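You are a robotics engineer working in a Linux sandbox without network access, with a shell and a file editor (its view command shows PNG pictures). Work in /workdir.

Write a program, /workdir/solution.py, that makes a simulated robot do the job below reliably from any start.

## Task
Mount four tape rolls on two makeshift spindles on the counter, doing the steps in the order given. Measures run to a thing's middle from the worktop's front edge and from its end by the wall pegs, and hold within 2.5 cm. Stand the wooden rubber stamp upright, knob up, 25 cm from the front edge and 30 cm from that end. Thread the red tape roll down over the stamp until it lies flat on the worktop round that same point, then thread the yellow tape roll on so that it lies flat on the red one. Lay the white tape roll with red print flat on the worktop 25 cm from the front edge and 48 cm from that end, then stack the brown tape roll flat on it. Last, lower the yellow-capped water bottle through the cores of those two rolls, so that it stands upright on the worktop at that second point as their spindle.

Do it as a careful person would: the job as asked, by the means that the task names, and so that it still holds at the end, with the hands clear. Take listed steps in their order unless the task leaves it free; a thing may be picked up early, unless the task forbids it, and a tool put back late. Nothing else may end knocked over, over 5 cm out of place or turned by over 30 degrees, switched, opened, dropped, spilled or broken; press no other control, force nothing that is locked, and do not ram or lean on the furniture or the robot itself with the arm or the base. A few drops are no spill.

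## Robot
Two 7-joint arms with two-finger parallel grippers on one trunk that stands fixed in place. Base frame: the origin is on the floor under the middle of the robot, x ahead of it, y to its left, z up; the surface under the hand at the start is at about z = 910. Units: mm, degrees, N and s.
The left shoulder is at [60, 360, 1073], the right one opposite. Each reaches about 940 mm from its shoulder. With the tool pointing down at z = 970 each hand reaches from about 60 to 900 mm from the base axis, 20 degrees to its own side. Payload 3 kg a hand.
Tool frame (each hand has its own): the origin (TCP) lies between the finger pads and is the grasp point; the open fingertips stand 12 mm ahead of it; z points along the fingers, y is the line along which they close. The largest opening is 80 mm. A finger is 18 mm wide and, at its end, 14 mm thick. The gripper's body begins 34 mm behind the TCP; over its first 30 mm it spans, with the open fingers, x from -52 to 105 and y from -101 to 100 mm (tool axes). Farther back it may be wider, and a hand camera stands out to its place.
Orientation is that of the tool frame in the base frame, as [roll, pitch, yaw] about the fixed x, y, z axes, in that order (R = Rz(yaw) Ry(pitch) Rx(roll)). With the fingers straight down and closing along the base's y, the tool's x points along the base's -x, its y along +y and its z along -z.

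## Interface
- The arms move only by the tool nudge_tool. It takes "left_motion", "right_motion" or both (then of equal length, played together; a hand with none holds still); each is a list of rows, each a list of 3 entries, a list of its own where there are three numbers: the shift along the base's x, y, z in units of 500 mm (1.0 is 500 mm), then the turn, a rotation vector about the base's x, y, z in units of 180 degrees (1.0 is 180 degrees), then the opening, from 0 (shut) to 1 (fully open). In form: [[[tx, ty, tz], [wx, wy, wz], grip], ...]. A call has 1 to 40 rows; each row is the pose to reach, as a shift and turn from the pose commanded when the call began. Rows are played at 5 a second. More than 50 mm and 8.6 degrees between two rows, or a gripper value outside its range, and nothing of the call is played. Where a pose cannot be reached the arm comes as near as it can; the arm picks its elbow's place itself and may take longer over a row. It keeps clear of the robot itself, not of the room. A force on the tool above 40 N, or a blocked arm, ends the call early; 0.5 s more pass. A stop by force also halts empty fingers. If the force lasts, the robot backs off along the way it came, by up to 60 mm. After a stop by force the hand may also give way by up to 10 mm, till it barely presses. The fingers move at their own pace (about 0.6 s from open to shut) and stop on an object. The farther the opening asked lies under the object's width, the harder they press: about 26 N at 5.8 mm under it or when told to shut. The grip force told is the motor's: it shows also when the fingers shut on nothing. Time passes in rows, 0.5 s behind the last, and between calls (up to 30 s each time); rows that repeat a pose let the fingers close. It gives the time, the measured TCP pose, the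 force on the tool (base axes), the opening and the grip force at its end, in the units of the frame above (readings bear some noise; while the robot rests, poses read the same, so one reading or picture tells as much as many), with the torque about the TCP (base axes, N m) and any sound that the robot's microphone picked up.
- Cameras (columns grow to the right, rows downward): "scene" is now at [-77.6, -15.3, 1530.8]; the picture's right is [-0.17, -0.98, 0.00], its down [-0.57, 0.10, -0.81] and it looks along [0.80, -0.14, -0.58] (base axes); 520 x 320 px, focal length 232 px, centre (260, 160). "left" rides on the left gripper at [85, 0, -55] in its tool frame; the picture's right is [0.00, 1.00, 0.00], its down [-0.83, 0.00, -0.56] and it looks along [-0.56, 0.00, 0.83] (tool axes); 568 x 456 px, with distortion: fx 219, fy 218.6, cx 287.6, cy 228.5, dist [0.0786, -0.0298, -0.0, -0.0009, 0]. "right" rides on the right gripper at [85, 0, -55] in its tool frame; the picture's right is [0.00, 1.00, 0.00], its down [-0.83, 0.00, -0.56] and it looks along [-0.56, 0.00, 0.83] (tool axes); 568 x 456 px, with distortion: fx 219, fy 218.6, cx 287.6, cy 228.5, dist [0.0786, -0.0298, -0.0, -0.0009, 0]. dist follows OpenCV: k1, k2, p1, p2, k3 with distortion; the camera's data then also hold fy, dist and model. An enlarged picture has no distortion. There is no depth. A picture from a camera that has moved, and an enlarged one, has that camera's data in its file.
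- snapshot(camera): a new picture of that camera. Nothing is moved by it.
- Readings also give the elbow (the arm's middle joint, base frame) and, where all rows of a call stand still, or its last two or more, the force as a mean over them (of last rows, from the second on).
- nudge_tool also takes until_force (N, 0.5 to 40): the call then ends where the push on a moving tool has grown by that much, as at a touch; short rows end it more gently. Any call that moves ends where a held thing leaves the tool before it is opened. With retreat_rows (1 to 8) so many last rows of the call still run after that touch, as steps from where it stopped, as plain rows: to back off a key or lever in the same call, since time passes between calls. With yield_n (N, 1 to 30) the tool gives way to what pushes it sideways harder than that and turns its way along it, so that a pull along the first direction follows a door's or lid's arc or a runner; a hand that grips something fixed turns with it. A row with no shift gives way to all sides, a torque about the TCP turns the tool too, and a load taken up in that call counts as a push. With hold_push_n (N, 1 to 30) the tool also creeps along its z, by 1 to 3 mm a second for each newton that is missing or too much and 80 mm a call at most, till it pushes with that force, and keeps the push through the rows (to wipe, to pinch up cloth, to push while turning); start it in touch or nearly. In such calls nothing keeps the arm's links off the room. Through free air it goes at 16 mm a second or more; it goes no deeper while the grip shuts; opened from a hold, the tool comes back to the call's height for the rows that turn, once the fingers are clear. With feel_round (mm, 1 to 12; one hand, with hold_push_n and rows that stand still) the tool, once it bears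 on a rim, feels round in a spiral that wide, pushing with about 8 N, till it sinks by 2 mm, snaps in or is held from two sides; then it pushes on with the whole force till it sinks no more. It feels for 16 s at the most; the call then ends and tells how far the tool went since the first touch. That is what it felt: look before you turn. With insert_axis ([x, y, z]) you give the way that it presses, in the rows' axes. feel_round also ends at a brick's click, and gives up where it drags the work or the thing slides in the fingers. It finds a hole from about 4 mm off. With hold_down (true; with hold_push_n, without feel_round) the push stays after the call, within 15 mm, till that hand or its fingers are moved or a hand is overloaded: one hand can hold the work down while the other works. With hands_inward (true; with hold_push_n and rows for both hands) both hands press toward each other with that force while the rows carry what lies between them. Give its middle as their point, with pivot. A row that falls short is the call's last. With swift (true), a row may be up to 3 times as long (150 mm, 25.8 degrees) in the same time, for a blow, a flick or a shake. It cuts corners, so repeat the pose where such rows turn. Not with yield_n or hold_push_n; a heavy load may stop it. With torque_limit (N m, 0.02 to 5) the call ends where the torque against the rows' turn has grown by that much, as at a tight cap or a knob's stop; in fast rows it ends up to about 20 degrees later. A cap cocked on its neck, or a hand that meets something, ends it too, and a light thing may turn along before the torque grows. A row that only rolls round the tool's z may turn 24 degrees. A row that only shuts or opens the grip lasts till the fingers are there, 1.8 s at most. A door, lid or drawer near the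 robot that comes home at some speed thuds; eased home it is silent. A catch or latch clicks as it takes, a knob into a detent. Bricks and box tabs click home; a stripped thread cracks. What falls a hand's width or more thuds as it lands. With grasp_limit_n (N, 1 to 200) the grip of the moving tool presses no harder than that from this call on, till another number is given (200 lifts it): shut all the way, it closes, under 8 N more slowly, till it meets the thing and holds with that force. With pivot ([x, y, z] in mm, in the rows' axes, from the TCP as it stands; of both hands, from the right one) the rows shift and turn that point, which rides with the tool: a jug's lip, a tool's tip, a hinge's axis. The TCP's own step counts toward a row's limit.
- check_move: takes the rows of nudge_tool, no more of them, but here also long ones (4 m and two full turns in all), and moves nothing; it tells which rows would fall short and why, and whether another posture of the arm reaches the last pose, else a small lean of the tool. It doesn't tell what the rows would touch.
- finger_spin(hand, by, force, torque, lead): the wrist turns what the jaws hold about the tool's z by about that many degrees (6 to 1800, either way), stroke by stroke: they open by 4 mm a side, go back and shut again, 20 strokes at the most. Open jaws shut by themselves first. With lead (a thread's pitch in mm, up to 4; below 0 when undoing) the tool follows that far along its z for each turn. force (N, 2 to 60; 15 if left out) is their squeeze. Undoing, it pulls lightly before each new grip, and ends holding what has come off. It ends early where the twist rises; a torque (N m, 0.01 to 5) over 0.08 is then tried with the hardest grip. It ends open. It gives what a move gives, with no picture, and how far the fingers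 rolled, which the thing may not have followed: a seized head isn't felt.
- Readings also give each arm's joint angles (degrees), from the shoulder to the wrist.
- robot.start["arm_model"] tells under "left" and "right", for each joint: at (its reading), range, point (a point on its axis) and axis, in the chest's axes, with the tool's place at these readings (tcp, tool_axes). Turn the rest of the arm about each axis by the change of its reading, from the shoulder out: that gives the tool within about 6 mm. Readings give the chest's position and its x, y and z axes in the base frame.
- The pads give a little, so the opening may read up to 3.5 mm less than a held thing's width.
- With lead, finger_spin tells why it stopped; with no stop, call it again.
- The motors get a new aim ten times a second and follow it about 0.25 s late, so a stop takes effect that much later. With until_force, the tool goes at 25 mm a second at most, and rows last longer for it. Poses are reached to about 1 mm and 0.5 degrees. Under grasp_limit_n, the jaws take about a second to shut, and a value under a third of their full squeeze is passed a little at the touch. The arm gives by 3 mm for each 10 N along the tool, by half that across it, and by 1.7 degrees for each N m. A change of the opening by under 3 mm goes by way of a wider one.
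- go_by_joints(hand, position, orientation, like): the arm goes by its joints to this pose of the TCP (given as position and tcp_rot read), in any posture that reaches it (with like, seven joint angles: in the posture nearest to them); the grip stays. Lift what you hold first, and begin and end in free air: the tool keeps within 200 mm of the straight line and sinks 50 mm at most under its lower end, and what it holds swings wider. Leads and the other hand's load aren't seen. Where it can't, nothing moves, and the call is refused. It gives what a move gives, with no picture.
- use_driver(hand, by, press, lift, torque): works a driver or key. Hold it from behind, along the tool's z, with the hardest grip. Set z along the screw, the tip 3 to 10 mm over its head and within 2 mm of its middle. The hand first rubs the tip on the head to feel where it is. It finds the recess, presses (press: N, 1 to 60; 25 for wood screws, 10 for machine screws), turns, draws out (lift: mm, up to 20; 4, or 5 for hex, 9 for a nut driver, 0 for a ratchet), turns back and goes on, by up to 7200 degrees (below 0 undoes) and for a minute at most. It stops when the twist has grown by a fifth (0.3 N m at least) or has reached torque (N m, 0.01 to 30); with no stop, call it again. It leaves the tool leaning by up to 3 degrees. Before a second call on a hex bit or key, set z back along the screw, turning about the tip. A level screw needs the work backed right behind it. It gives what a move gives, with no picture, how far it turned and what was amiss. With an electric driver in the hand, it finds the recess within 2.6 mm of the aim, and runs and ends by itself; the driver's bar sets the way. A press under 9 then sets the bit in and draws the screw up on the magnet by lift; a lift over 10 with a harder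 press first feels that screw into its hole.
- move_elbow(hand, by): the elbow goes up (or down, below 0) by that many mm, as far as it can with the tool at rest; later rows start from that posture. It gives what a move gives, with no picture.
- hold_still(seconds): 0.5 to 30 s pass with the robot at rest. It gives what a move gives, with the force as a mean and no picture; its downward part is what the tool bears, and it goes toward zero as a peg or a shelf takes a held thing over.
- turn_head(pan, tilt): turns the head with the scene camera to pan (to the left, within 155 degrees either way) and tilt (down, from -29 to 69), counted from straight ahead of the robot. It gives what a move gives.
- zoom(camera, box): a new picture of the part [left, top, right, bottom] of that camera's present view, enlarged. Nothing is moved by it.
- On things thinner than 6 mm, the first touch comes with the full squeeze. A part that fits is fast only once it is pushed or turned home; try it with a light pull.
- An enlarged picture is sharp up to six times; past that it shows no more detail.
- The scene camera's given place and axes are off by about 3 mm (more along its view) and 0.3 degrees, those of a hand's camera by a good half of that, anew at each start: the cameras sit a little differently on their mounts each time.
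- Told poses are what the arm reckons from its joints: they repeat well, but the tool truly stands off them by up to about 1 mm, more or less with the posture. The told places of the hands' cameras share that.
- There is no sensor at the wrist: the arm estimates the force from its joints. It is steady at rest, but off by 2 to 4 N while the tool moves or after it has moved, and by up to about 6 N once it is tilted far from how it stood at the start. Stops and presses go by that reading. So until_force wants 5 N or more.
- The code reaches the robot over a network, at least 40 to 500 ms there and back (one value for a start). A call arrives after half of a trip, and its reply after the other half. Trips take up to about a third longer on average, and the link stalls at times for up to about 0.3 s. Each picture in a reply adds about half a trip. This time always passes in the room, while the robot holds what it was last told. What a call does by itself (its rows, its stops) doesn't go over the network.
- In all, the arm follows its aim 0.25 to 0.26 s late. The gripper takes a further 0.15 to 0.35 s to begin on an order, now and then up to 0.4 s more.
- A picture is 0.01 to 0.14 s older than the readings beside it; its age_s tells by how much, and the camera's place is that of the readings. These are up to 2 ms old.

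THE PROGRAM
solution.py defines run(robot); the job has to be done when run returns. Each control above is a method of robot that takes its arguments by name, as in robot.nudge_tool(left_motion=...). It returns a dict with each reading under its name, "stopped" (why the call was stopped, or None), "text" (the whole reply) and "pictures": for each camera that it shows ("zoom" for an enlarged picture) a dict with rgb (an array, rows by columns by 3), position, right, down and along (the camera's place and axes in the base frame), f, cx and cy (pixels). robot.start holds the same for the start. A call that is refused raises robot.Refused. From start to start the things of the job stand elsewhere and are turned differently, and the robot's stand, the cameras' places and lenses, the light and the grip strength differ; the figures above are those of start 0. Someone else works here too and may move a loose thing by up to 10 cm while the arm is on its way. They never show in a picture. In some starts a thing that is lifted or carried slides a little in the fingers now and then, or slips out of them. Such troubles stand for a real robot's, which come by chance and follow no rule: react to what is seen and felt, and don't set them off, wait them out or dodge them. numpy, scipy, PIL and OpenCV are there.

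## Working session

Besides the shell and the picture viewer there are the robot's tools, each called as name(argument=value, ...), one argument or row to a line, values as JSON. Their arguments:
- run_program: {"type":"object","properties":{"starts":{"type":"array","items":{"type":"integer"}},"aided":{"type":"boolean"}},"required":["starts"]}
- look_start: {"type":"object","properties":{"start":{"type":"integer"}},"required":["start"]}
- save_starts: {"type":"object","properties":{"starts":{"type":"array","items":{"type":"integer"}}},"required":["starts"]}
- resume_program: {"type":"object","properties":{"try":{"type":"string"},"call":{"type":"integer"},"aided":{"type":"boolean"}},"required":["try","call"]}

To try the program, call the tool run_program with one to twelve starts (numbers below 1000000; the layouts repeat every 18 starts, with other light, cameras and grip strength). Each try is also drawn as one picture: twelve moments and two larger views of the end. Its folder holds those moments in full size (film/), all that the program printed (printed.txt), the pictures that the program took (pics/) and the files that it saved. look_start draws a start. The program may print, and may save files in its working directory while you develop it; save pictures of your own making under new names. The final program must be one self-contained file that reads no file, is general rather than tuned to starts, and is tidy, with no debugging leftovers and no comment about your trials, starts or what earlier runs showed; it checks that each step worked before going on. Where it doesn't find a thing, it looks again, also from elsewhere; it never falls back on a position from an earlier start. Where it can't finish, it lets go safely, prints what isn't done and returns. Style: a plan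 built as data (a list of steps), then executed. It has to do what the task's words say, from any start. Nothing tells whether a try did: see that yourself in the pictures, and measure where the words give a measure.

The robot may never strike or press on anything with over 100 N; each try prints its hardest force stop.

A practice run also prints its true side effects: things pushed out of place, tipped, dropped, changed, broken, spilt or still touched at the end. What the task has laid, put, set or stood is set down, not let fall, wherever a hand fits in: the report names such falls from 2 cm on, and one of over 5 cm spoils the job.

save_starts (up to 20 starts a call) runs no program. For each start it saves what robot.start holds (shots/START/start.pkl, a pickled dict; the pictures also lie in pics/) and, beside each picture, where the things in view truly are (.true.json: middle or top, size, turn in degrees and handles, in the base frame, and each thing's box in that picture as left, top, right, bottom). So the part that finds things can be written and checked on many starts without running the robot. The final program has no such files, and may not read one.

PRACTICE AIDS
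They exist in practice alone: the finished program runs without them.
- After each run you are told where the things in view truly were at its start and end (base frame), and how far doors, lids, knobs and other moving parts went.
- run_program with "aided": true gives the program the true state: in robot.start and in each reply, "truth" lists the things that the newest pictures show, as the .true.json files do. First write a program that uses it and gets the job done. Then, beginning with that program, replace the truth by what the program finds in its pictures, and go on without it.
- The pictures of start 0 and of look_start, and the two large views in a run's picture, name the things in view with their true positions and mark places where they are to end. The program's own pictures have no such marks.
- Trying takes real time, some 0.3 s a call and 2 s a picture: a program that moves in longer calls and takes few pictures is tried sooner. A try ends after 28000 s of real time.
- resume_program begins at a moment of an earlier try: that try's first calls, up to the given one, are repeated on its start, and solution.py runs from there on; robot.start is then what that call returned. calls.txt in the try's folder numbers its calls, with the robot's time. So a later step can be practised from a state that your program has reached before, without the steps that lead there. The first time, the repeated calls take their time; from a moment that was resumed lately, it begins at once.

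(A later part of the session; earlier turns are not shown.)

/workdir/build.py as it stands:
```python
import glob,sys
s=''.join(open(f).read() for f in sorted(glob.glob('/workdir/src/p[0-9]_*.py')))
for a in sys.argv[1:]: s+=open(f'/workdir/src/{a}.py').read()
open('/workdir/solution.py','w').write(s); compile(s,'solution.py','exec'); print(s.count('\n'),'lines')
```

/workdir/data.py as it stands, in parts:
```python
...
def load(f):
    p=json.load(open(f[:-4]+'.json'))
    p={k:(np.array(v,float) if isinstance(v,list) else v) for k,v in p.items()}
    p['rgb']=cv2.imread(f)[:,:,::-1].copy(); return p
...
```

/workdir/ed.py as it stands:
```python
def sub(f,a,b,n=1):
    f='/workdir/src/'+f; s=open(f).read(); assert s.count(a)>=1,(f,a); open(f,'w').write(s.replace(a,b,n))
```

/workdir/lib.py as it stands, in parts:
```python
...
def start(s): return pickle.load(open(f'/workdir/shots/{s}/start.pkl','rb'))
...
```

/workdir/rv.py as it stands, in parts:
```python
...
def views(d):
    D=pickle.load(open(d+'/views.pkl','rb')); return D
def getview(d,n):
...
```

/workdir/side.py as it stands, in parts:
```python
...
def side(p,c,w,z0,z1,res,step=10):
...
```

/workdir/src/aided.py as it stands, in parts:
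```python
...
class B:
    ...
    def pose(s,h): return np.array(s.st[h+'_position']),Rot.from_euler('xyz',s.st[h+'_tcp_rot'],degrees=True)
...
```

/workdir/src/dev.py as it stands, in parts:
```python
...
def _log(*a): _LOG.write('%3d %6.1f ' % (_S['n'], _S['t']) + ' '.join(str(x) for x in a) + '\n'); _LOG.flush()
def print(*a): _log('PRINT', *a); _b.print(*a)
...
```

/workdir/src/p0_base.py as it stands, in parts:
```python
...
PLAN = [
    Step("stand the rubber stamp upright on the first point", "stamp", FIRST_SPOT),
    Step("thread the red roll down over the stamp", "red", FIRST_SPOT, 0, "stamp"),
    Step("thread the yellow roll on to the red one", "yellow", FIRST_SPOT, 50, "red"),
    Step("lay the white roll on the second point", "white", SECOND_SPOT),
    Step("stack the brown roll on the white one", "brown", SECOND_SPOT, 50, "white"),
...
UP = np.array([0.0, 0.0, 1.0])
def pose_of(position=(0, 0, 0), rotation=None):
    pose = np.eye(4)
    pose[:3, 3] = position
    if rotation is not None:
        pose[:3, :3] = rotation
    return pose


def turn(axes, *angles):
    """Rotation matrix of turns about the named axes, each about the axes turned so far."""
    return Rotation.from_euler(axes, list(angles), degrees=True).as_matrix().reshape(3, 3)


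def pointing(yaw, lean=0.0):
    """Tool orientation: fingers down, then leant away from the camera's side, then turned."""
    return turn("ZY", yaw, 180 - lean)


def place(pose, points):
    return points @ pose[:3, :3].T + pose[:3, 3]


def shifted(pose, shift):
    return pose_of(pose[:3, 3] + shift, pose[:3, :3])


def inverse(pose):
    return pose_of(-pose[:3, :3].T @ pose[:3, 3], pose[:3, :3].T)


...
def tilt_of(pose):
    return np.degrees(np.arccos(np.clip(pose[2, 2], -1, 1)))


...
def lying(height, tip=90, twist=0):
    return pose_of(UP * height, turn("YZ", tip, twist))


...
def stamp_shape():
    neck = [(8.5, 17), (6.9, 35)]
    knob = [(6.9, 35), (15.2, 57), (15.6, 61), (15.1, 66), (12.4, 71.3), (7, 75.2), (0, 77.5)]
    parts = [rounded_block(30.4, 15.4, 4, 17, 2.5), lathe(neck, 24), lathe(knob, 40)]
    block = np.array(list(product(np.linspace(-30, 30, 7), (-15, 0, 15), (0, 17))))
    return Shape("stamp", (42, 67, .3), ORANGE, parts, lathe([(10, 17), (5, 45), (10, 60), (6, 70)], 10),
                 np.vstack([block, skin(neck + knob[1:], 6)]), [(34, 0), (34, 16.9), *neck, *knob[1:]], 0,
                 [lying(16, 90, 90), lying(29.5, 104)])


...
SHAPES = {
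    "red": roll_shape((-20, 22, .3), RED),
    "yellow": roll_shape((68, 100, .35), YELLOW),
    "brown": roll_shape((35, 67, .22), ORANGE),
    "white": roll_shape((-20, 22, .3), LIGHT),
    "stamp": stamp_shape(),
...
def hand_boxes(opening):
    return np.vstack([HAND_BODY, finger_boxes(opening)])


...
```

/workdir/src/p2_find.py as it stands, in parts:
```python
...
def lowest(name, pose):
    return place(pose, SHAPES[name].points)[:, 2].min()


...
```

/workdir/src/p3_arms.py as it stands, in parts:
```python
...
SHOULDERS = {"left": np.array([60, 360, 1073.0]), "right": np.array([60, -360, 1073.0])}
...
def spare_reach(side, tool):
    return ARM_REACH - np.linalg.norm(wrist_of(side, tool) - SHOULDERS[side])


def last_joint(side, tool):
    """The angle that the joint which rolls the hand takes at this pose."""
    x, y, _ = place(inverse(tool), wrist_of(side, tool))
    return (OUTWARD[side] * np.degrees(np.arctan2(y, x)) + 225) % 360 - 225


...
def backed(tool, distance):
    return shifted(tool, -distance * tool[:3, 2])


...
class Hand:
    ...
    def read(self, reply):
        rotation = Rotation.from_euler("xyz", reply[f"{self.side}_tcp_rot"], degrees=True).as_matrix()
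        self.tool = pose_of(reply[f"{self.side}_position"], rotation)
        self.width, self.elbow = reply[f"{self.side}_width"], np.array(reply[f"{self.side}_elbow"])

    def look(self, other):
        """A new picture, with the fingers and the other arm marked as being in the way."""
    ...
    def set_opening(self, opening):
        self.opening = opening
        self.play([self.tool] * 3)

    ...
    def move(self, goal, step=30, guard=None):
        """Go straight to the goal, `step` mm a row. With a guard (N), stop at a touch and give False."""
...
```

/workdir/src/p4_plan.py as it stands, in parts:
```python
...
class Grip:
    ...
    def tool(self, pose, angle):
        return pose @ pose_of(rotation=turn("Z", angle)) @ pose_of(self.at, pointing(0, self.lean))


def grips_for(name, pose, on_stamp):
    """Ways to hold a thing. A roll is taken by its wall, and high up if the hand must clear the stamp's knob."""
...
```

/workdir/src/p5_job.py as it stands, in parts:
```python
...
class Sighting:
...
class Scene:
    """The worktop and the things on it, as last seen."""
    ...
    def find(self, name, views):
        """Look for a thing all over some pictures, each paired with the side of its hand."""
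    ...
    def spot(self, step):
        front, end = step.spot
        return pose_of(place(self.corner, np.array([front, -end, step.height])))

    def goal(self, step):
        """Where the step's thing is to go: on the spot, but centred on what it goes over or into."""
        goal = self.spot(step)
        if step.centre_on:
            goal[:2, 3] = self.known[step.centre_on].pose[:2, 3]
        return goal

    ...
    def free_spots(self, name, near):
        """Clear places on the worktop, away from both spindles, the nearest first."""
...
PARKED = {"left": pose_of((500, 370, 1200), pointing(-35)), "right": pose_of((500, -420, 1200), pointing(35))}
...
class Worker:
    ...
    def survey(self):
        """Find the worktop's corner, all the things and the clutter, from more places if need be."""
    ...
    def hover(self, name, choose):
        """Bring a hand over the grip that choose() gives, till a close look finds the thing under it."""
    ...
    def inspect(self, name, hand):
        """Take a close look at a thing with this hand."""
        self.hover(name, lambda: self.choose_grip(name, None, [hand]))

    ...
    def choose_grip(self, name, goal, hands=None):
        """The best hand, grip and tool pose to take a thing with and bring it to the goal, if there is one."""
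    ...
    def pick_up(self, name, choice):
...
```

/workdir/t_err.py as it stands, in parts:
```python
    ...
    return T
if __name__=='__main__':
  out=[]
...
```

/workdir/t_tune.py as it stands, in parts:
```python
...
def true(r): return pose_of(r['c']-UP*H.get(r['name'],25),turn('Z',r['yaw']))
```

```bash
cd /workdir; cat > t_fall.py <<'E'
from lib import *
import types
def worker(d):
    V=pickle.load(open(d+'/views.pkl','rb'))
    P=[v['poses'] for v in V['views'] if len(v['poses'])==6][0]
    w=Worker.__new__(Worker); w.scene=Scene(); w.scene.corner=V['corner']; w.scene.clutter=V['clutter']
    w.hands={s:types.SimpleNamespace(side=s,tool=PARKED[s],load=None,opening=80) for s in SHOULDERS}
    for n,p in P.items(): w.scene.known[n]=Sighting(p,1,'left')
    return w
def laid(name,posture,xy,yaw):
    R=turn('Z',yaw)@posture[:3,:3]; m=R@(UP*SHAPES[name].height/2)
    return pose_of([xy[0]-m[0],xy[1]-m[1],910+posture[2,3]],R)
if __name__=='__main__':
  name=sys.argv[1]
  for d in sys.argv[2:]:
    w=worker('runs/'+d); sc=w.scene; step=[s for s in PLAN if s.thing==name][0]
    for s in PLAN[:PLAN.index(step)]: sc.known[s.thing].pose=sc.spot(s)
    a=sc.known[name].pose[:2,3].copy(); b=sc.goal(step)[:2,3]
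    for share in ((0.2,0.9) if name=='stamp' else (0.1,)):
      for k,po in enumerate(SHAPES[name].fallen):
        out=''
        for yaw in range(0,360,20):
            sc.known[name].pose=laid(name,po,a+share*(b-a),yaw)
            try: c=w.choose_grip(name,sc.goal(step)); out+=c.hand.side[0].upper()
            except Trouble:
                try: c=w.choose_grip(name,None); out+=c.hand.side[0]
                except Trouble: out+='.'
        print(d,(a+share*(b-a)).round(),k,out,flush=True)
E
python3 t_fall.py stamp 012_start1 012_start2 012_start3 013_start11 013_start8; python3 t_fall.py brown 012_start1 012_start2 012_start5;  python3 t_fall.py bottle 012_start1 012_start2 012_start5
```

```text
012_start1 [614.  62.] 0 ..................
012_start1 [614.  62.] 1 ..................
012_start1 [758.   7.] 0 ..................
012_start1 [758.   7.] 1 ..................
012_start2 [642.   8.] 0 ..................
012_start2 [642.   8.] 1 ..................
012_start2 [717.  45.] 0 ..................
012_start2 [717.  45.] 1 ..................
012_start3 [ 710. -128.] 0 ..................
012_start3 [ 710. -128.] 1 ..................
012_start3 [726. -17.] 0 ..................
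012_start3 [726. -17.] 1 ..................
013_start11 [759. -18.] 0 ..................
013_start11 [759. -18.] 1 ..................
013_start11 [725.  40.] 0 ..................
013_start11 [725.  40.] 1 ..................
013_start8 [ 604. -154.] 0 ..................
013_start8 [ 604. -154.] 1 ..................
013_start8 [758. -20.] 0 ..................
013_start8 [758. -20.] 1 ..................
012_start1 [ 846. -360.] 0 .....RRRRRRRRR....
012_start2 [ 776. -265.] 0 .....RRRRRRRRRR...
012_start5 [ 769. -355.] 0 ......RRRRRRRRR...
012_start1 [ 921. -243.] 0 ............R.....
012_start2 [ 844. -155.] 0 ............RR....
012_start5 [ 825. -208.] 0 ............RR....
```

```bash
cd /workdir; cat > t_fall2.py <<'E'
from t_fall import *
w=worker('runs/012_start2'); sc=w.scene
for po in SHAPES['stamp'].fallen:
  pose=laid('stamp',po,(700,30),180)
  print('low',lowest('stamp',pose),'knob',place(pose,UP*60))
  level_at = np.degrees(np.arctan2(pose[2, 1], pose[2, 0]))
  for g in grips_for('stamp',pose,False):
    for a in (0,180):
        t=g.tool(pose,level_at+a)
        low=(t[2, 3] + (hand_boxes(g.opening) * t[2, :3, None]).min(2).sum(1))
        print(g.lean,a,t[:3,3],'z',t[:3,2],'x',t[:3,0],'low %.1f'%low.min(),low.argmin(),[(round(spare_reach(s,t)),round(last_joint(s,t))) for s in SHOULDERS])
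E
python3 t_fall2.py; ls runs/008_start9/pics | head -30 | tr '\n' ' '
```

```text
low 910.5 knob [678.75  30.   926.  ]
40 0 [682.75  30.   929.  ] z [ 0.77 -0.    0.64] x [ 0.64 -0.   -0.77] low 726.6 4 [(164, -213), (131, -217)]
40 180 [682.75  30.   923.  ] z [ 0.77  0.   -0.64] x [ 0.64 -0.    0.77] low 908.0 6 [(207, -131), (174, -126)]
45 0 [682.75  30.   929.  ] z [ 0.71 -0.    0.71] x [ 0.71 -0.   -0.71] low 712.6 4 [(151, -211), (118, -216)]
45 180 [682.75  30.   923.  ] z [ 0.71  0.   -0.71] x [ 0.71 -0.    0.71] low 907.8 6 [(202, -135), (169, -131)]
-45 0 [682.75  30.   923.  ] z [ 0.71 -0.   -0.71] x [-0.71  0.   -0.71] low 876.3 2 [(202, 45), (169, 49)]
-45 180 [682.75  30.   929.  ] z [ 0.71 -0.    0.71] x [-0.71 -0.    0.71] low 712.6 4 [(151, -31), (118, -36)]
low 906.2784559865257 knob [679.38  30.   924.98]
40 0 [682.54  30.   928.86] z [ 0.59 -0.    0.81] x [ 0.81 -0.   -0.59] low 691.5 4 [(125, -209), (94, -214)]
40 180 [683.99  30.   923.04] z [ 0.9   0.   -0.44] x [ 0.44 -0.    0.9 ] low 893.8 1 [(214, -113), (182, -110)]
45 0 [682.54  30.   928.86] z [ 0.52 -0.    0.86] x [ 0.86 -0.   -0.52] low 682.3 4 [(109, -208), (79, -213)]
45 180 [683.99  30.   923.04] z [ 0.86  0.   -0.52] x [ 0.52 -0.    0.86] low 899.2 1 [(212, -120), (180, -116)]
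-45 0 [683.99  30.   923.04] z [ 0.86 -0.   -0.52] x [-0.52  0.   -0.86] low 850.7 2 [(212, 60), (180, 64)]
-45 180 [682.54  30.   928.86] z [ 0.52 -0.    0.86] x [-0.86 -0.    0.52] low 682.3 4 [(109, -28), (79, -33)]
000_left.json 000_left.png 000_right.json 000_right.png 000_scene.json 000_scene.png 003_right.json 003_right.png 006_right.json 006_right.png 009_right.json 009_right.png 011_right.json 011_right.png 013_right.json 013_right.png 017_right.json 017_right.png 018_scene.json 018_scene.png 020_right.json 020_right.png 026_left.json 026_left.png 029_left.json 029_left.png 032_left.json 032_left.png 034_left.json 034_left.png 
```

```bash
cd /workdir; for s in 9 11; do echo == $s; ls runs/008_start$s; head -30 runs/008_start$s/printed.txt | cut -c1-200; done; python3 - <<'E'
import json
th=json.load(open('/workdir/shots/0/pics/000_scene.true.json'))['things']
print([t for t in th if 'stamp' in t['name']])
E
```

```text
== 9
calls.txt
film
film.png
log.txt
pics
printed.txt
solution.py
== 11
calls.txt
film
film.png
log.txt
pics
printed.txt
solution.py
[{'name': 'rubber stamp', 'centre': [742.0, 121.0, 949.0], 'size': [62.0, 32.0, 78.0], 'yaw': -180.0, 'tilt': 0, 'foot_top_z': [910.0, 988.0], 'handles': [[742.0, 121.0, 971.0]], 'box': [189, 155, 199, 175]}]
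```

```bash
cd /workdir; cat > src/exp.py <<'E'

def _tr(): return [(t['centre'],t['tilt'],t['yaw']) for t in _S['truth'] if 'stamp' in t['name']]
def execute(w):
    sc=w.scene; w.survey(); x=w.hands['left'].robot.start['left_position'][0]
    ch=w.hover('stamp',lambda:w.choose_grip('stamp',sc.goal(PLAN[0]))); h=ch.hand; w.pick_up('stamp',ch)
    spot=sc.free_spots('stamp',pose_of((600,0,910)))[0]
    side=1 if h.side=='left' else -1
    T=pose_of((0,0,0),pointing(-30*side,-42)); P=place(T@h.load.seat,SHAPES['stamp'].points)
    T[:3,3]=[*(spot[:2,3]-P.mean(0)[:2]),910+6-P[:,2].min()]
    h.move(shifted(T,UP*40)); h.move(T); h.load=None; h.set_opening(70); h.move(backed(h.tool,90))
    for k,(z,sq) in enumerate(((60,26),(60,0),(50,20))):
        v=w.look(h); _log('TRUTH',_tr()); sc.known.pop('stamp',None); sc.find('stamp',[(v,h.side)])
        pose=sc.known['stamp'].pose
        if tilt_of(pose)<45: _log('upright'); return
        la=np.degrees(np.arctan2(pose[2,1],pose[2,0])); t=tilt_of(pose)
        tools=[Grip((-3*np.sign(L),0,z),L,60,26,60).tool(pose,la+a) for L in (t,-t) for a in (0,180)]
        tools=[t for t in tools if t[2,2]<-.9]; tool=min(tools,key=lambda t:abs(last_joint(h.side,t)+30))
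        h.opening=60; h.move(backed(tool,70)); w.look(h); h.move(tool,10,8); h.set_opening(sq); w.look(h); _log('GRIP',z,sq,_tr())
        for dz in (30,30,20):
            h.move(shifted(h.tool,UP*dz),12); w.look(h); _log('LIFT',_tr())
        if k==2:
          for o in (23,25,27,28.5):
            h.set_opening(o); w.look(h); _log('LOOSE',o,h.width,_tr())
        h.move(tool,8,6); h.set_opening(60); h.move(backed(h.tool,90))
E
python3 build.py dev exp
```

```text
1441 lines
```

run_program(
  starts=[2,4],
  aided=true,
)

```text
start 2: the program ran to its end; ended at 35 s after 20 calls; force stops 0; side effects: stamp tipped; stamp is still touched; picture: runs/017_start2/film.png
truly, at the start (base frame, mm): rubber stamp middle [619.0, -4.0, 949.0], turned -180.0 degrees; service counter worktop top [788.0, -750.0, 910.0], turned -90.0 degrees; tape roll middle [590.0, 192.0, 935.0], turned 15.0 degrees; tape roll middle [740.0, 206.0, 935.0], turned -108.0 degrees; tape roll middle [625.0, -209.0, 935.0], turned -7.0 degrees; tape roll middle [780.0, -281.0, 935.0], turned 180.0 degrees; water bottle middle [853.0, -158.0, 1016.0], turned 48.0 degrees; lid middle [853.0, -158.0, 1120.0], turned 48.0 degrees; kitchen scale tare button middle [842.0, 11.0, 929.0], slid to -0.0 (shut 0.0, open 2.0); kitchen scale middle [928.0, 66.0, 919.0], turned -90.0 degrees; top left service counter drawer middle [725.0, 21.0, 778.0], slid to 0.0 (shut 0.0, open 475.0)
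truly, at the end (base frame, mm): rubber stamp middle [605.0, -7.0, 999.0], turned 160.0 degrees; service counter worktop top [788.0, -750.0, 910.0], turned -90.0 degrees; tape roll middle [590.0, 192.0, 935.0], turned 15.0 degrees; tape roll middle [740.0, 206.0, 935.0], turned -108.0 degrees; tape roll middle [625.0, -209.0, 935.0], turned -7.0 degrees; tape roll middle [780.0, -281.0, 935.0], turned 180.0 degrees; water bottle middle [853.0, -158.0, 1016.0], turned 48.0 degrees; kitchen scale tare button middle [842.0, 11.0, 929.0], slid to -0.0 (shut 0.0, open 2.0); top left service counter drawer middle [725.0, 21.0, 778.0], slid to 0.0 (shut 0.0, open 475.0); lid middle [853.0, -158.0, 1120.0], turned 48.0 degrees; kitchen scale middle [928.0, 66.0, 919.0], turned -90.0 degrees; second left service counter drawer middle [725.0, 21.0, 634.0], slid to 0.0 (shut 0.0, open 475.0); pen pot middle [978.0, -154.0, 959.0], turned -90.0 degrees
truly, parts that move: kitchen scale tare button slides from 0 (shut) to 2 (open) mm: -0 at the start, -0 to -0 on the way, -0 at the end; top left service counter drawer slides from 0 (shut) to 475 (open) mm: 0 at the start, 0 to 0 on the way, 0 at the end; second socket switch turns from -7 (shut) to 7 (open) degrees: 7 at the start, 7 to 7 on the way, 7 at the end; socket switch turns from -7 (shut) to 7 (open) degrees: -7 at the start, -7 to -7 on the way, -7 at the end; second left service counter drawer slides from 0 (shut) to 475 (open) mm: 0 at the start, 0 to 0 on the way, 0 at the end
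Trouble: the right arm fell short of its aim.
Not done: stand the rubber stamp upright on the first point; thread the red roll down over the stamp; thread the yellow roll on to the red one; lay the white roll on the second point; stack the brown roll on the white one; lower the bottle through both cores.

start 4: the program ran to its end; ended at 35 s after 20 calls; force stops 0; side effects: stamp tipped; stamp is still touched; picture: runs/017_start4/film.png
truly, at the start (base frame, mm): rubber stamp middle [567.0, -78.0, 949.0], turned -180.0 degrees; service counter worktop top [788.0, -750.0, 910.0], turned -90.0 degrees; tape roll middle [637.0, 230.0, 935.0], turned -46.0 degrees; tape roll middle [786.0, 216.0, 935.0], turned 106.0 degrees; tape roll middle [658.0, -295.0, 935.0], turned -47.0 degrees; tape roll middle [827.0, -359.0, 935.0], turned -104.0 degrees; water bottle middle [863.0, -233.0, 1016.0], turned -96.0 degrees; lid middle [863.0, -233.0, 1120.0], turned -96.0 degrees
truly, at the end (base frame, mm): rubber stamp middle [602.0, -15.0, 999.0], turned 157.0 degrees; service counter worktop top [788.0, -750.0, 910.0], turned -90.0 degrees; tape roll middle [637.0, 230.0, 935.0], turned -46.0 degrees; tape roll middle [786.0, 216.0, 935.0], turned 106.0 degrees; tape roll middle [658.0, -295.0, 935.0], turned -47.0 degrees; tape roll middle [827.0, -359.0, 935.0], turned -104.0 degrees; water bottle middle [863.0, -233.0, 1016.0], turned -96.0 degrees; top left service counter drawer middle [725.0, 21.0, 778.0], slid to 0.0 (shut 0.0, open 475.0); kitchen scale tare button middle [890.0, -25.0, 929.0], slid to -0.0 (shut 0.0, open 2.0); lid middle [863.0, -233.0, 1120.0], turned -96.0 degrees; kitchen scale middle [976.0, 30.0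, 919.0], turned -90.0 degrees; second left service counter drawer middle [725.0, 21.0, 634.0], slid to 0.0 (shut 0.0, open 475.0)
truly, parts that move: kitchen scale tare button slides from 0 (shut) to 2 (open) mm: -0 at the start, -0 to -0 on the way, -0 at the end; second socket switch turns from -7 (shut) to 7 (open) degrees: 7 at the start, 7 to 7 on the way, 7 at the end; top left service counter drawer slides from 0 (shut) to 475 (open) mm: 0 at the start, 0 to 0 on the way, 0 at the end; second left service counter drawer slides from 0 (shut) to 475 (open) mm: 0 at the start, 0 to 0 on the way, 0 at the end
Trouble: the right arm fell short of its aim.
Not done: stand the rubber stamp upright on the first point; thread the red roll down over the stamp; thread the yellow roll on to the red one; lay the white roll on the second point; stack the brown roll on the white one; lower the bottle through both cores.
```

```bash
cd /workdir; sed -i 's/pointing(-30\*side,-42)/pointing(-30*side,44)/' src/exp.py; python3 build.py dev exp
```

```text
1441 lines
```

run_program(
  starts=[2],
  aided=true,
)

```text
start 2: the program ran to its end; ended at 44 s after 25 calls; force stops 0; side effects: none; picture: runs/018_start2/film.png
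truly, at the start (base frame, mm): rubber stamp middle [619.0, -4.0, 949.0], turned -180.0 degrees; service counter worktop top [788.0, -750.0, 910.0], turned -90.0 degrees; tape roll middle [590.0, 192.0, 935.0], turned 15.0 degrees; tape roll middle [740.0, 206.0, 935.0], turned -108.0 degrees; tape roll middle [625.0, -209.0, 935.0], turned -7.0 degrees; tape roll middle [780.0, -281.0, 935.0], turned 180.0 degrees; water bottle middle [853.0, -158.0, 1016.0], turned 48.0 degrees; lid middle [853.0, -158.0, 1120.0], turned 48.0 degrees; kitchen scale tare button middle [842.0, 11.0, 929.0], slid to -0.0 (shut 0.0, open 2.0); kitchen scale middle [928.0, 66.0, 919.0], turned -90.0 degrees; top left service counter drawer middle [725.0, 21.0, 778.0], slid to 0.0 (shut 0.0, open 475.0)
truly, at the end (base frame, mm): rubber stamp middle [630.0, -5.0, 949.0], turned 142.0 degrees; service counter worktop top [788.0, -750.0, 910.0], turned -90.0 degrees; tape roll middle [590.0, 192.0, 935.0], turned 15.0 degrees; tape roll middle [740.0, 206.0, 935.0], turned -108.0 degrees; tape roll middle [625.0, -209.0, 935.0], turned -7.0 degrees; tape roll middle [780.0, -281.0, 935.0], turned 180.0 degrees; water bottle middle [853.0, -158.0, 1016.0], turned 48.0 degrees; microfibre cloth middle [629.0, -702.0, 913.0], its own corners [[501.0, -561.0, 913.0], [488.0, -820.0, 913.0], [750.0, -837.0, 913.0], [763.0, -577.0, 913.0]], 100% lying open; lid middle [853.0, -158.0, 1120.0], turned 48.0 degrees
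truly, parts that move: kitchen scale tare button slides from 0 (shut) to 2 (open) mm: -0 at the start, -0 to -0 on the way, -0 at the end; top left service counter drawer slides from 0 (shut) to 475 (open) mm: 0 at the start, 0 to 0 on the way, 0 at the end; second socket switch turns from -7 (shut) to 7 (open) degrees: 7 at the start, 7 to 7 on the way, 7 at the end; second left service counter drawer slides from 0 (shut) to 475 (open) mm: 0 at the start, 0 to 0 on the way, 0 at the end
Not done: stand the rubber stamp upright on the first point; thread the red roll down over the stamp; thread the yellow roll on to the red one; lay the white roll on the second point; stack the brown roll on the white one; lower the bottle through both cores.
```

```bash
cd /workdir; awk '/held stamp/{f=1} f' runs/018_start2/log.txt | grep -v " look " | cut -c1-170
```

```text
 18   30.8       held stamp tcp in thing [-0.  -0.  50.3] [619.6  -3.9 941.5] t0.1 sup 0.81 ERR [ 0.5  0.  -0.5] truetilt 0
 19   33.8    mv r 11 [ 603.9   -7.1 1015.6] yaw 30 lean 44 q7 19/5 rch 270 w 28.1 gf 12.6 F [1.7, -0.1, -1.6] g  
 20   35.0    mv r 3 [605.   -7.5 975.8] yaw 30 lean 44 q7 20/5 rch 271 w 28.1 gf 12.0 F [-0.6, 0.5, -0.4] g  
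 21   36.7    mv r 3 [605.1  -7.3 975.6] yaw 30 lean 44 q7 20/5 rch 271 w 69.5 gf 0.0 F [0.2, 0.8, -0.6] g  
 22   38.5    mv r 5 [ 550.3  -38.2 1039.5] yaw 30 lean 44 q7 14/5 rch 330 w 69.5 gf 0.0 F [0.9, 2.2, -1.0] g  
 23   38.5 TRUTH [([630.0, -5.0, 949.0], 0, 142.0)]
 23   38.5       saw stamp [628.6  -5.9 909.9] t0.0 sup 0.98 seen 1.00 err 2.2 ERR [-1.4 -0.9 -0.1] truetilt 0
 23   38.5       find stamp True cpu 0.1
 23   38.5 upright
 24   43.0    mv r 15 [ 500.2 -420.4 1200.7] yaw 35 lean 0 q7 -58/-43 rch 224 w 69.5 gf 0.1 F [-0.1, 0.0, 0.1] g  
 25   44.4    mv r 3 [ 500.1 -420.4 1200.6] yaw 35 lean 0 q7 -58/-43 rch 225 w 79.6 gf 0.0 F [-0.6, 0.2, 0.3] g  
 25   44.4 PRINT Not done: stand the rubber stamp upright on the first point; thread the red roll down over the stamp; thread the yellow roll on to the red one; lay the w
 25   44.4 END {'red': '[589.5 192.4 909.8] t0.0', 'yellow': '[740.1 206.1 909.8] t0.0', 'brown': '[ 781.7 -280.4  909.8] t0.0', 'white': '[ 625.6 -209.   909.7] t0.0', '
```

```bash
cd /workdir; sed -i 's/pointing(-30\*side,44)/pointing(-30*side,88)/; s/910+6-P/910+22-P/' src/exp.py; python3 build.py dev exp
```

```text
1441 lines
```

run_program(
  starts=[2,4],
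  aided=true,
)

```text
start 2: the program ran to its end; ended at 38 s after 20 calls; force stops 0; side effects: stamp tipped; stamp is still touched; picture: runs/019_start2/film.png
truly, at the start (base frame, mm): rubber stamp middle [619.0, -4.0, 949.0], turned -180.0 degrees; service counter worktop top [788.0, -750.0, 910.0], turned -90.0 degrees; tape roll middle [590.0, 192.0, 935.0], turned 15.0 degrees; tape roll middle [740.0, 206.0, 935.0], turned -108.0 degrees; tape roll middle [625.0, -209.0, 935.0], turned -7.0 degrees; tape roll middle [780.0, -281.0, 935.0], turned 180.0 degrees; water bottle middle [853.0, -158.0, 1016.0], turned 48.0 degrees; lid middle [853.0, -158.0, 1120.0], turned 48.0 degrees; kitchen scale tare button middle [842.0, 11.0, 929.0], slid to -0.0 (shut 0.0, open 2.0); kitchen scale middle [928.0, 66.0, 919.0], turned -90.0 degrees; top left service counter drawer middle [725.0, 21.0, 778.0], slid to 0.0 (shut 0.0, open 475.0)
truly, at the end (base frame, mm): rubber stamp middle [614.0, -2.0, 1004.0], turned 144.0 degrees; service counter worktop top [788.0, -750.0, 910.0], turned -90.0 degrees; tape roll middle [590.0, 192.0, 935.0], turned 15.0 degrees; tape roll middle [740.0, 206.0, 935.0], turned -108.0 degrees; tape roll middle [625.0, -209.0, 935.0], turned -7.0 degrees; tape roll middle [780.0, -281.0, 935.0], turned 180.0 degrees; water bottle middle [853.0, -158.0, 1016.0], turned 48.0 degrees; kitchen scale tare button middle [842.0, 11.0, 929.0], slid to -0.0 (shut 0.0, open 2.0); top left service counter drawer middle [725.0, 21.0, 778.0], slid to 0.0 (shut 0.0, open 475.0); lid middle [853.0, -158.0, 1120.0], turned 48.0 degrees; kitchen scale middle [928.0, 66.0, 919.0], turned -90.0 degrees; second left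 service counter drawer middle [725.0, 21.0, 634.0], slid to 0.0 (shut 0.0, open 475.0); pen pot middle [978.0, -154.0, 959.0], turned -90.0 degrees
truly, parts that move: kitchen scale tare button slides from 0 (shut) to 2 (open) mm: -0 at the start, -0 to -0 on the way, -0 at the end; top left service counter drawer slides from 0 (shut) to 475 (open) mm: 0 at the start, 0 to 0 on the way, 0 at the end; second socket switch turns from -7 (shut) to 7 (open) degrees: 7 at the start, 7 to 7 on the way, 7 at the end; second left service counter drawer slides from 0 (shut) to 475 (open) mm: 0 at the start, 0 to 0 on the way, 0 at the end
Trouble: the right arm fell short of its aim.
Not done: stand the rubber stamp upright on the first point; thread the red roll down over the stamp; thread the yellow roll on to the red one; lay the white roll on the second point; stack the brown roll on the white one; lower the bottle through both cores.

start 4: the program ran to its end; ended at 37 s after 19 calls; force stops 0; side effects: stamp tipped; stamp is still touched; picture: runs/019_start4/film.png
truly, at the start (base frame, mm): rubber stamp middle [567.0, -78.0, 949.0], turned -180.0 degrees; service counter worktop top [788.0, -750.0, 910.0], turned -90.0 degrees; tape roll middle [637.0, 230.0, 935.0], turned -46.0 degrees; tape roll middle [786.0, 216.0, 935.0], turned 106.0 degrees; tape roll middle [658.0, -295.0, 935.0], turned -47.0 degrees; tape roll middle [827.0, -359.0, 935.0], turned -104.0 degrees; water bottle middle [863.0, -233.0, 1016.0], turned -96.0 degrees; lid middle [863.0, -233.0, 1120.0], turned -96.0 degrees
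truly, at the end (base frame, mm): rubber stamp middle [606.0, -16.0, 1007.0], turned 144.0 degrees; tape roll middle [637.0, 230.0, 935.0], turned -46.0 degrees; tape roll middle [786.0, 216.0, 935.0], turned 106.0 degrees; tape roll middle [658.0, -295.0, 935.0], turned -47.0 degrees; tape roll middle [827.0, -359.0, 935.0], turned -104.0 degrees; water bottle middle [863.0, -233.0, 1016.0], turned -96.0 degrees; top left service counter drawer middle [725.0, 21.0, 778.0], slid to 0.0 (shut 0.0, open 475.0); kitchen scale tare button middle [890.0, -25.0, 929.0], slid to -0.0 (shut 0.0, open 2.0); lid middle [863.0, -233.0, 1120.0], turned -96.0 degrees; kitchen scale middle [976.0, 30.0, 919.0], turned -90.0 degrees; second left service counter drawer middle [725.0, 21.0, 634.0], slid to 0.0 (shut 0.0, open 475.0)
truly, parts that move: kitchen scale tare button slides from 0 (shut) to 2 (open) mm: -0 at the start, -0 to -0 on the way, -0 at the end; second socket switch turns from -7 (shut) to 7 (open) degrees: 7 at the start, 7 to 7 on the way, 7 at the end; top left service counter drawer slides from 0 (shut) to 475 (open) mm: 0 at the start, 0 to 0 on the way, 0 at the end; second left service counter drawer slides from 0 (shut) to 475 (open) mm: 0 at the start, 0 to 0 on the way, 0 at the end
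Trouble: the right arm fell short of its aim.
Not done: stand the rubber stamp upright on the first point; thread the red roll down over the stamp; thread the yellow roll on to the red one; lay the white roll on the second point; stack the brown roll on the white one; lower the bottle through both cores.
```

```bash
cd /workdir; for s in 2 4; do awk '/held stamp/{f=1} f' runs/019_start$s/log.txt | grep -v " look " | sed 's/yaw.*rch//' | cut -c1-150; done
```

```text
 18   30.8       held stamp tcp in thing [-0.1  0.3 50.8] [619.3  -4.2 942.3] t0.0 sup 0.91 ERR [ 0.3 -0.2  0.3] truetilt 0
 19   37.0    mv r 19 [ 605.1   -7.9 1010. ]  277 w 28.6 gf 16.6 F [0.5, 2.9, -2.5] g  
 20   37.9    mv r 4 [ 605.2   -7.9 1009.7]  277 w 28.6 gf 16.0 F [0.4, 3.1, -2.3] g  
 20   37.9 PRINT Trouble: the right arm fell short of its aim.
 20   37.9 PRINT Not done: stand the rubber stamp upright on the first point; thread the red roll down over the stamp; thread the yellow roll on to th
 20   37.9 END {'red': '[589.7 192.4 909.7] t0.0', 'yellow': '[740.3 206.1 909.8] t0.0', 'brown': '[ 781.9 -280.5  909.7] t0.0', 'white': '[ 625.4 -20
 18   30.6       held stamp tcp in thing [ 2.   1.1 48.9] [565.1 -78.2 942.7] t0.6 sup 0.94 ERR [-1.3 -1.   0.7] truetilt 0
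 19   36.7    mv r 19 [ 598.9  -21.3 1012.2]  289 w 28.1 gf 9.7 F [1.3, 0.0, -0.4] g  
 19   36.7 PRINT Trouble: the right arm fell short of its aim.
 19   36.7 PRINT Not done: stand the rubber stamp upright on the first point; thread the red roll down over the stamp; thread the yellow roll on to th
 19   36.7 END {'red': '[637.5 230.6 909.7] t0.0', 'yellow': '[785.9 216.2 909.8] t0.0', 'brown': '[ 829.  -358.6  909.7] t0.0', 'white': '[ 658.  -29
```

```bash
cd /workdir; grep -A2 "held stamp" runs/019_start2/log.txt | cut -c1-200; python3 - <<'E'
import pickle
s=pickle.load(open('/workdir/shots/0/start.pkl','rb'))
m=s['arm_model']['right']
print({k:v for k,v in m.items() if k!='joints'}) if isinstance(m,dict) else None
for j in m['joints']: print(j)
E
ls *.py
```

```text
 18   30.8       held stamp tcp in thing [-0.1  0.3 50.8] [619.3  -4.2 942.3] t0.0 sup 0.91 ERR [ 0.3 -0.2  0.3] truetilt 0
 19   37.0    mv r 19 [ 605.1   -7.9 1010. ] yaw 33 lean 75 q7 -91/-1 rch 277 w 28.6 gf 16.6 F [0.5, 2.9, -2.5] g  
 20   37.9    mv r 4 [ 605.2   -7.9 1009.7] yaw 33 lean 75 q7 -91/-1 rch 277 w 28.6 gf 16.0 F [0.4, 3.1, -2.3] g  
{'at': [4.94, -20.15, 5.9, 119.39, 2.08, 80.67, 10.16], 'range': [[-164.0, 164.0], [-99.0, 99.0], [-164.0, 164.0], [6.0, 174.0], [-164.0, 164.0], [-33.0, 179.0], [-209.0, 119.0]], 'point': [[60.0, -360.0, 0.0], [60.0, -360.0, 0.0], [-48.4, -369.4, 296.7], [27.6, -354.3, 324.9], [413.2, -282.2, 344.0], [413.2, -282.2, 344.0], [499.8, -266.7, 237.0]], 'axis': [[0.0, 0.0, 1.0], [-0.0861, 0.9963, 0.0], [-0.3431, -0.0296, 0.9388], [-0.1818, 0.9827, -0.0354], [0.9713, 0.1739, -0.1622], [-0.1762, 0.9844, 0.0003], [-0.0002, 0.0003, -1.0]], 'slides': [False, False, False, False, False, False, False], 'tcp': [499.8, -266.7, 137.0], 'tool_axes': [[-1.0, 0.0003, 0.0002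], [0.0003, 1.0, 0.0003], [-0.0002, 0.0003, -1.0]]}
build.py
data.py
ed.py
ev.py
lib.py
mkfault.py
mont.py
ortho.py
rv.py
side.py
solution.py
summ.py
t1.py
t2.py
t3.py
t_bot.py
t_bot2.py
t_cal.py
t_cor.py
t_cor2.py
t_cor3.py
t_err.py
t_fall.py
t_fall2.py
t_find.py
t_fit.py
t_hue.py
t_pad.py
t_res.py
t_res2.py
t_s2.py
t_s3.py
t_show.py
t_spk.py
t_tune.py
tab.pyTraceback (most recent call last):
  File "<stdin>", line 5, in <module>
KeyError: 'joints'
```

```bash
cd /workdir; python3 - <<'E'
s=open('src/exp.py').read()
a=s.index("    ch=w.hover"); b=s.index("    for k,(z,sq)")
s=s[:a]+'''    ch=w.hover('stamp',lambda:w.choose_grip('stamp',sc.goal(PLAN[0]))); h=ch.hand; side=1 if h.side=='left' else -1
    p=sc.known['stamp'].pose; d=p[:3,1 if x>600 else 0]; d=d*np.sign(d[1 if x>600 else 0])
    T=pose_of(p[:3,3]-35*d+UP*78,pointing(-30*side,0)); h.opening=0; h.move(shifted(T,UP*40)); h.move(T); h.move(shifted(T,d*85),8); h.opening=60; h.move(shifted(h.tool,UP*90))
'''+s[b:]
open('src/exp.py','w').write(s)
E
python3 build.py dev exp
```

```text
1438 lines
```

run_program(
  starts=[2,4],
  aided=true,
)

```text
start 2: the program ran to its end; ended at 38 s after 20 calls; force stops 0; side effects: none; picture: runs/020_start2/film.png
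truly, at the start (base frame, mm): rubber stamp middle [619.0, -4.0, 949.0], turned -180.0 degrees; service counter worktop top [788.0, -750.0, 910.0], turned -90.0 degrees; tape roll middle [590.0, 192.0, 935.0], turned 15.0 degrees; tape roll middle [740.0, 206.0, 935.0], turned -108.0 degrees; tape roll middle [625.0, -209.0, 935.0], turned -7.0 degrees; tape roll middle [780.0, -281.0, 935.0], turned 180.0 degrees; water bottle middle [853.0, -158.0, 1016.0], turned 48.0 degrees; lid middle [853.0, -158.0, 1120.0], turned 48.0 degrees; kitchen scale tare button middle [842.0, 11.0, 929.0], slid to -0.0 (shut 0.0, open 2.0); kitchen scale middle [928.0, 66.0, 919.0], turned -90.0 degrees; top left service counter drawer middle [725.0, 21.0, 778.0], slid to 0.0 (shut 0.0, open 475.0)
truly, at the end (base frame, mm): rubber stamp middle [607.0, 73.0, 949.0], turned -152.0 degrees; service counter worktop top [788.0, -750.0, 910.0], turned -90.0 degrees; tape roll middle [590.0, 192.0, 935.0], turned 15.0 degrees; tape roll middle [740.0, 206.0, 935.0], turned -108.0 degrees; tape roll middle [625.0, -209.0, 935.0], turned -7.0 degrees; tape roll middle [780.0, -281.0, 935.0], turned 180.0 degrees; water bottle middle [853.0, -158.0, 1016.0], turned 48.0 degrees; microfibre cloth middle [629.0, -702.0, 913.0], its own corners [[501.0, -561.0, 913.0], [488.0, -820.0, 913.0], [750.0, -837.0, 913.0], [763.0, -577.0, 913.0]], 100% lying open; lid middle [853.0, -158.0, 1120.0], turned 48.0 degrees
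truly, parts that move: kitchen scale tare button slides from 0 (shut) to 2 (open) mm: -0 at the start, -0 to -0 on the way, -0 at the end; top left service counter drawer slides from 0 (shut) to 475 (open) mm: 0 at the start, 0 to 0 on the way, 0 at the end; second socket switch turns from -7 (shut) to 7 (open) degrees: 7 at the start, 7 to 7 on the way, 7 at the end; second left service counter drawer slides from 0 (shut) to 475 (open) mm: 0 at the start, 0 to 0 on the way, 0 at the end
Not done: stand the rubber stamp upright on the first point; thread the red roll down over the stamp; thread the yellow roll on to the red one; lay the white roll on the second point; stack the brown roll on the white one; lower the bottle through both cores.

start 4: the program ran to its end; ended at 37 s after 20 calls; force stops 0; side effects: none; picture: runs/020_start4/film.png
truly, at the start (base frame, mm): rubber stamp middle [567.0, -78.0, 949.0], turned -180.0 degrees; service counter worktop top [788.0, -750.0, 910.0], turned -90.0 degrees; tape roll middle [637.0, 230.0, 935.0], turned -46.0 degrees; tape roll middle [786.0, 216.0, 935.0], turned 106.0 degrees; tape roll middle [658.0, -295.0, 935.0], turned -47.0 degrees; tape roll middle [827.0, -359.0, 935.0], turned -104.0 degrees; water bottle middle [863.0, -233.0, 1016.0], turned -96.0 degrees; lid middle [863.0, -233.0, 1120.0], turned -96.0 degrees
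truly, at the end (base frame, mm): rubber stamp middle [637.0, -66.0, 949.0], turned -163.0 degrees; service counter worktop top [788.0, -750.0, 910.0], turned -90.0 degrees; tape roll middle [637.0, 230.0, 935.0], turned -46.0 degrees; tape roll middle [786.0, 216.0, 935.0], turned 106.0 degrees; tape roll middle [658.0, -295.0, 935.0], turned -47.0 degrees; tape roll middle [827.0, -359.0, 935.0], turned -104.0 degrees; water bottle middle [863.0, -233.0, 1016.0], turned -96.0 degrees; lid middle [863.0, -233.0, 1120.0], turned -96.0 degrees; microfibre cloth middle [629.0, -702.0, 913.0], its own corners [[501.0, -561.0, 913.0], [488.0, -820.0, 913.0], [750.0, -837.0, 913.0], [763.0, -577.0, 913.0]], 100% lying open
truly, parts that move: kitchen scale tare button slides from 0 (shut) to 2 (open) mm: -0 at the start, -0 to -0 on the way, -0 at the end; second socket switch turns from -7 (shut) to 7 (open) degrees: 7 at the start, 7 to 7 on the way, 7 at the end; top left service counter drawer slides from 0 (shut) to 475 (open) mm: 0 at the start, 0 to 0 on the way, 0 at the end; second left service counter drawer slides from 0 (shut) to 475 (open) mm: 0 at the start, 0 to 0 on the way, 0 at the end
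Not done: stand the rubber stamp upright on the first point; thread the red roll down over the stamp; thread the yellow roll on to the red one; lay the white roll on the second point; stack the brown roll on the white one; lower the bottle through both cores.
```

```bash
cd /workdir; for s in 2 4; do awk '/TRUTH/{f=1} f' runs/020_start$s/log.txt | grep -v " look " | grep -E "TRUTH|saw|GRIP|LIFT|LOOSE|PRINT|CRASH|STOP|Error|upright" | sed 's/yaw.*rch//' | cut -c1-150; done
```

```text
 18   31.5 TRUTH [([607.0, 73.0, 949.0], 0, -152.0)]
 18   31.5       saw stamp [608.   73.4 910. ] t0.0 sup 0.97 seen 1.00 err 0.9 ERR [ 1.   0.4 -0. ] truetilt 0
 18   31.5 upright
 20   37.8 PRINT Not done: stand the rubber stamp upright on the first point; thread the red roll down over the stamp; thread the yellow roll on to th
 18   31.0 TRUTH [([637.0, -66.0, 949.0], 0, -163.0)]
 18   31.0       saw stamp [636.8 -65.6 909.9] t0.0 sup 0.97 seen 1.00 err 1.0 ERR [-0.2  0.4 -0.1] truetilt 0
 18   31.0 upright
 20   36.4 PRINT Not done: stand the rubber stamp upright on the first point; thread the red roll down over the stamp; thread the yellow roll on to th
```

```bash
cd /workdir; for s in 9 11; do echo == $s; grep -n -i -B7 -A6 "left the" runs/008_start$s/log.txt | head -22 | cut -c1-190; done; python3 - <<'E'
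from PIL import Image
a=Image.open('runs/008_start9/film.png'); print(a.size)
E
```

```text
== 9
3-   down stamp [687.0, -95.0, 949.0] yaw -180.0 tilt 0 | tcp [687.6 -95.3 960.5] in tool [ 2.2  0.6 11.3] w 60.1 F [-0.7, -1.6, -2.9] t 7.0
4-   shut stamp [688.0, -96.0, 949.0] yaw 180.0 tilt 0 | tcp [687.6 -95.4 960.4] in tool [ 2.  -0.7 11.2] w 27.7 F [-0.6, -2.1, -1.9] t 9.4
5-   lifted stamp [687.0, -96.0, 969.0] yaw 180.0 tilt 0 | tcp [686.7 -95.3 980.3] in tool [ 2.2 -0.7 11.1] w 27.7 F [-1.5, -0.3, -3.5] t 10.5
6-   plan right (50, 10) reach 32 q7 -19 clear 83
7-   high stamp [667.0, -95.0, 1018.0] yaw 180.0 tilt 0 | tcp [ 667.1  -94.7 1030.1] in tool [ 2.3 -0.2 11.9] w 27.7 F [-0.2, -1.8, -1.9] t 11.8
8-   LOST stamp [787.0, 28.0, 941.0] yaw -175.0 tilt 90 | tcp [ 730.    50.  1029.5] in tool [ -3.7 -57.8  90.6] w 0.0 F [0.2, -2.5, -2.2] t 16.4
9-     now {'name': 'rubber stamp', 'centre': [787.0, 28.0, 941.0], 'size': [62.0, 32.0, 78.0], 'yaw': -175.0, 'tilt': 90, 'foot_top_z': [910.0, 972.0], 'handles': [[809.0, 30.0, 941.0]]}
10:     STOP stopped in row 1 (right hand): the held thing left the tool; the commanded  [] err [ 30.   0. -80.] F [0.0, -2.4, -2.1]
11-   after stamp [787.0, 28.0, 941.0] yaw -175.0 tilt 90 | tcp [ 730.    50.  1029.5] in tool [ -3.7 -57.8  90.6] w 0.0 F [0.0, -2.4, -2.1] t 17.4
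12-TIPPED
13-   plan left (-30, -1) reach 224 q7 -24 clear 58
14-   above red [594.0, 260.0, 935.0] yaw 123.0 tilt 0 | tcp [616.1 297.4 992.2] in tool [  0.8 -43.7  57. ] w 33.4 F [-1.1, 0.3, 1.6] t 27.4
15-   down red [594.0, 260.0, 935.0] yaw 123.0 tilt 0 | tcp [615.3 297.7 958.7] in tool [ -0.4 -43.4  23.5] w 33.4 F [-1.5, -0.2, 0.9] t 29.6
16-   shut red [594.0, 260.0, 935.0] yaw 123.0 tilt 0 | tcp [615.3 297.7 958.7] in tool [ -0.4 -43.4  23.5] w 13.4 F [-1.0, 0.2, 0.8] t 32.2
== 11
2-   above stamp [767.0, -36.0, 949.0] yaw -180.0 tilt 0 | tcp [ 760.5  -31.9 1003.4] in tool [ 2.  -0.4 54.9] w 60.0 F [-0.2, 0.1, 1.3] t 5.2
3-   down stamp [767.0, -36.0, 949.0] yaw -180.0 tilt 0 | tcp [766.9 -35.7 960.1] in tool [ 1.7 -0.2 11. ] w 60.0 F [0.1, 0.2, 2.2] t 8.1
4-   shut stamp [767.0, -35.0, 949.0] yaw -180.0 tilt 0 | tcp [766.6 -36.1 960.5] in tool [ 2.2  1.1 11.3] w 28.5 F [-0.2, 0.1, 1.6] t 11.6
5-   lifted stamp [767.0, -35.0, 968.0] yaw -180.0 tilt 0 | tcp [767.  -36.3 979.6] in tool [ 2.7  1.1 11.3] w 28.5 F [1.0, -0.1, 1.3] t 13.1
6-   plan left (-40, 10) reach 79 q7 -16 clear 26
7-   high stamp [748.0, -35.0, 1018.0] yaw -180.0 tilt 0 | tcp [ 747.7  -35.6 1029.9] in tool [ 2.1  0.6 11.7] w 28.5 F [1.0, 0.0, -0.4] t 14.7
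8-   over stamp [759.0, 54.0, 960.0] yaw 143.0 tilt 47 | tcp [ 729.7   49.6 1030.3] in tool [-7.2 21.9 72.7] w 8.8 F [-0.1, -1.6, 0.6] t 16.6
9:     STOP stopped in row 1 (left hand): the held thing left the tool; the commanded p [] err [ 28.9   4.  -59. ] F [-1.4, -1.2, 1.3]
10-   LOST stamp [783.0, 24.0, 932.0] yaw -34.0 tilt 108 | tcp [ 729.7   49.6 1030.3] in tool [-39.4  14.1 106.8] w 0.0 F [-1.4, -0.8, 1.4] t 20.5
11-     now {'name': 'rubber stamp', 'centre': [783.0, 24.0, 932.0], 'size': [62.0, 32.0, 78.0], 'yaw': -34.0, 'tilt': 108, 'foot_top_z': [891.0, 974.0], 'handles': [[800.0, 12.0, 926.0]]}
12-   after stamp [783.0, 24.0, 932.0] yaw -34.0 tilt 108 | tcp [ 699.7   49.5 1110.5] in tool [-48.1  33.1 189.9] w 59.7 F [-0.4, 1.4, 1.2] t 22.7
13-TIPPED
14-   plan left (-40, 1) reach 218 q7 -17 clear 54
15-   above red [609.0, 174.0, 935.0] yaw 41.0 tilt 0 | tcp [580.8 141.  993.2] in tool [-0.5 43.5 58.1] w 33.7 F [1.3, 0.1, 3.6] t 34.3
(1280, 1000)
```

```bash
cd /workdir; cat > src/lay.py <<'E'

def _lay(w,x,y,yaw,tilt,pickyaw,side='right'):
    sc=w.scene; h=w.hands[side]; w.inspect('stamp',h); p=sc.known['stamp'].pose
    T=pose_of(p[:3,3]+UP*58,pointing(pickyaw,44)); h.opening=60; h.move(shifted(h.tool,UP*30)); h.move(backed(T,70)); h.move(T,10,8); h.set_opening(22)
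    seat=inverse(h.tool)@p; h.move(shifted(h.tool,UP*50))
    T=pose_of((0,0,0),pointing(yaw,44-tilt)); P=place(T@seat,SHAPES['stamp'].points)
    T[:3,3]=[*(np.array([x,y])-P.mean(0)[:2]),910+5-P[:,2].min()]
    h.move(shifted(T,UP*45)); h.move(T); h.set_opening(75); h.move(shifted(h.tool,UP*80-[30,0,0])); _log('LAID'); return h
E
python3 - <<'E'
s=open('/workdir/src/exp.py').read()
a=s.index("    ch=w.hover"); b=s.index("    for k,(z,sq)")
s=s[:a]+'''    h=_lay(w,610,-20,30,68,0 if x<600 else 88)
'''+s[b:]
open('/workdir/src/exp.py','w').write(s)
E
python3 - <<'E'
from ed import sub
sub('p0_base.py','[lying(16, 90, 90), lying(29.5, 104)]','[lying(16, 90, 90), lying(31), lying(34, 108)]')
E
python3 build.py dev lay exp
```

```text
1444 lines
```

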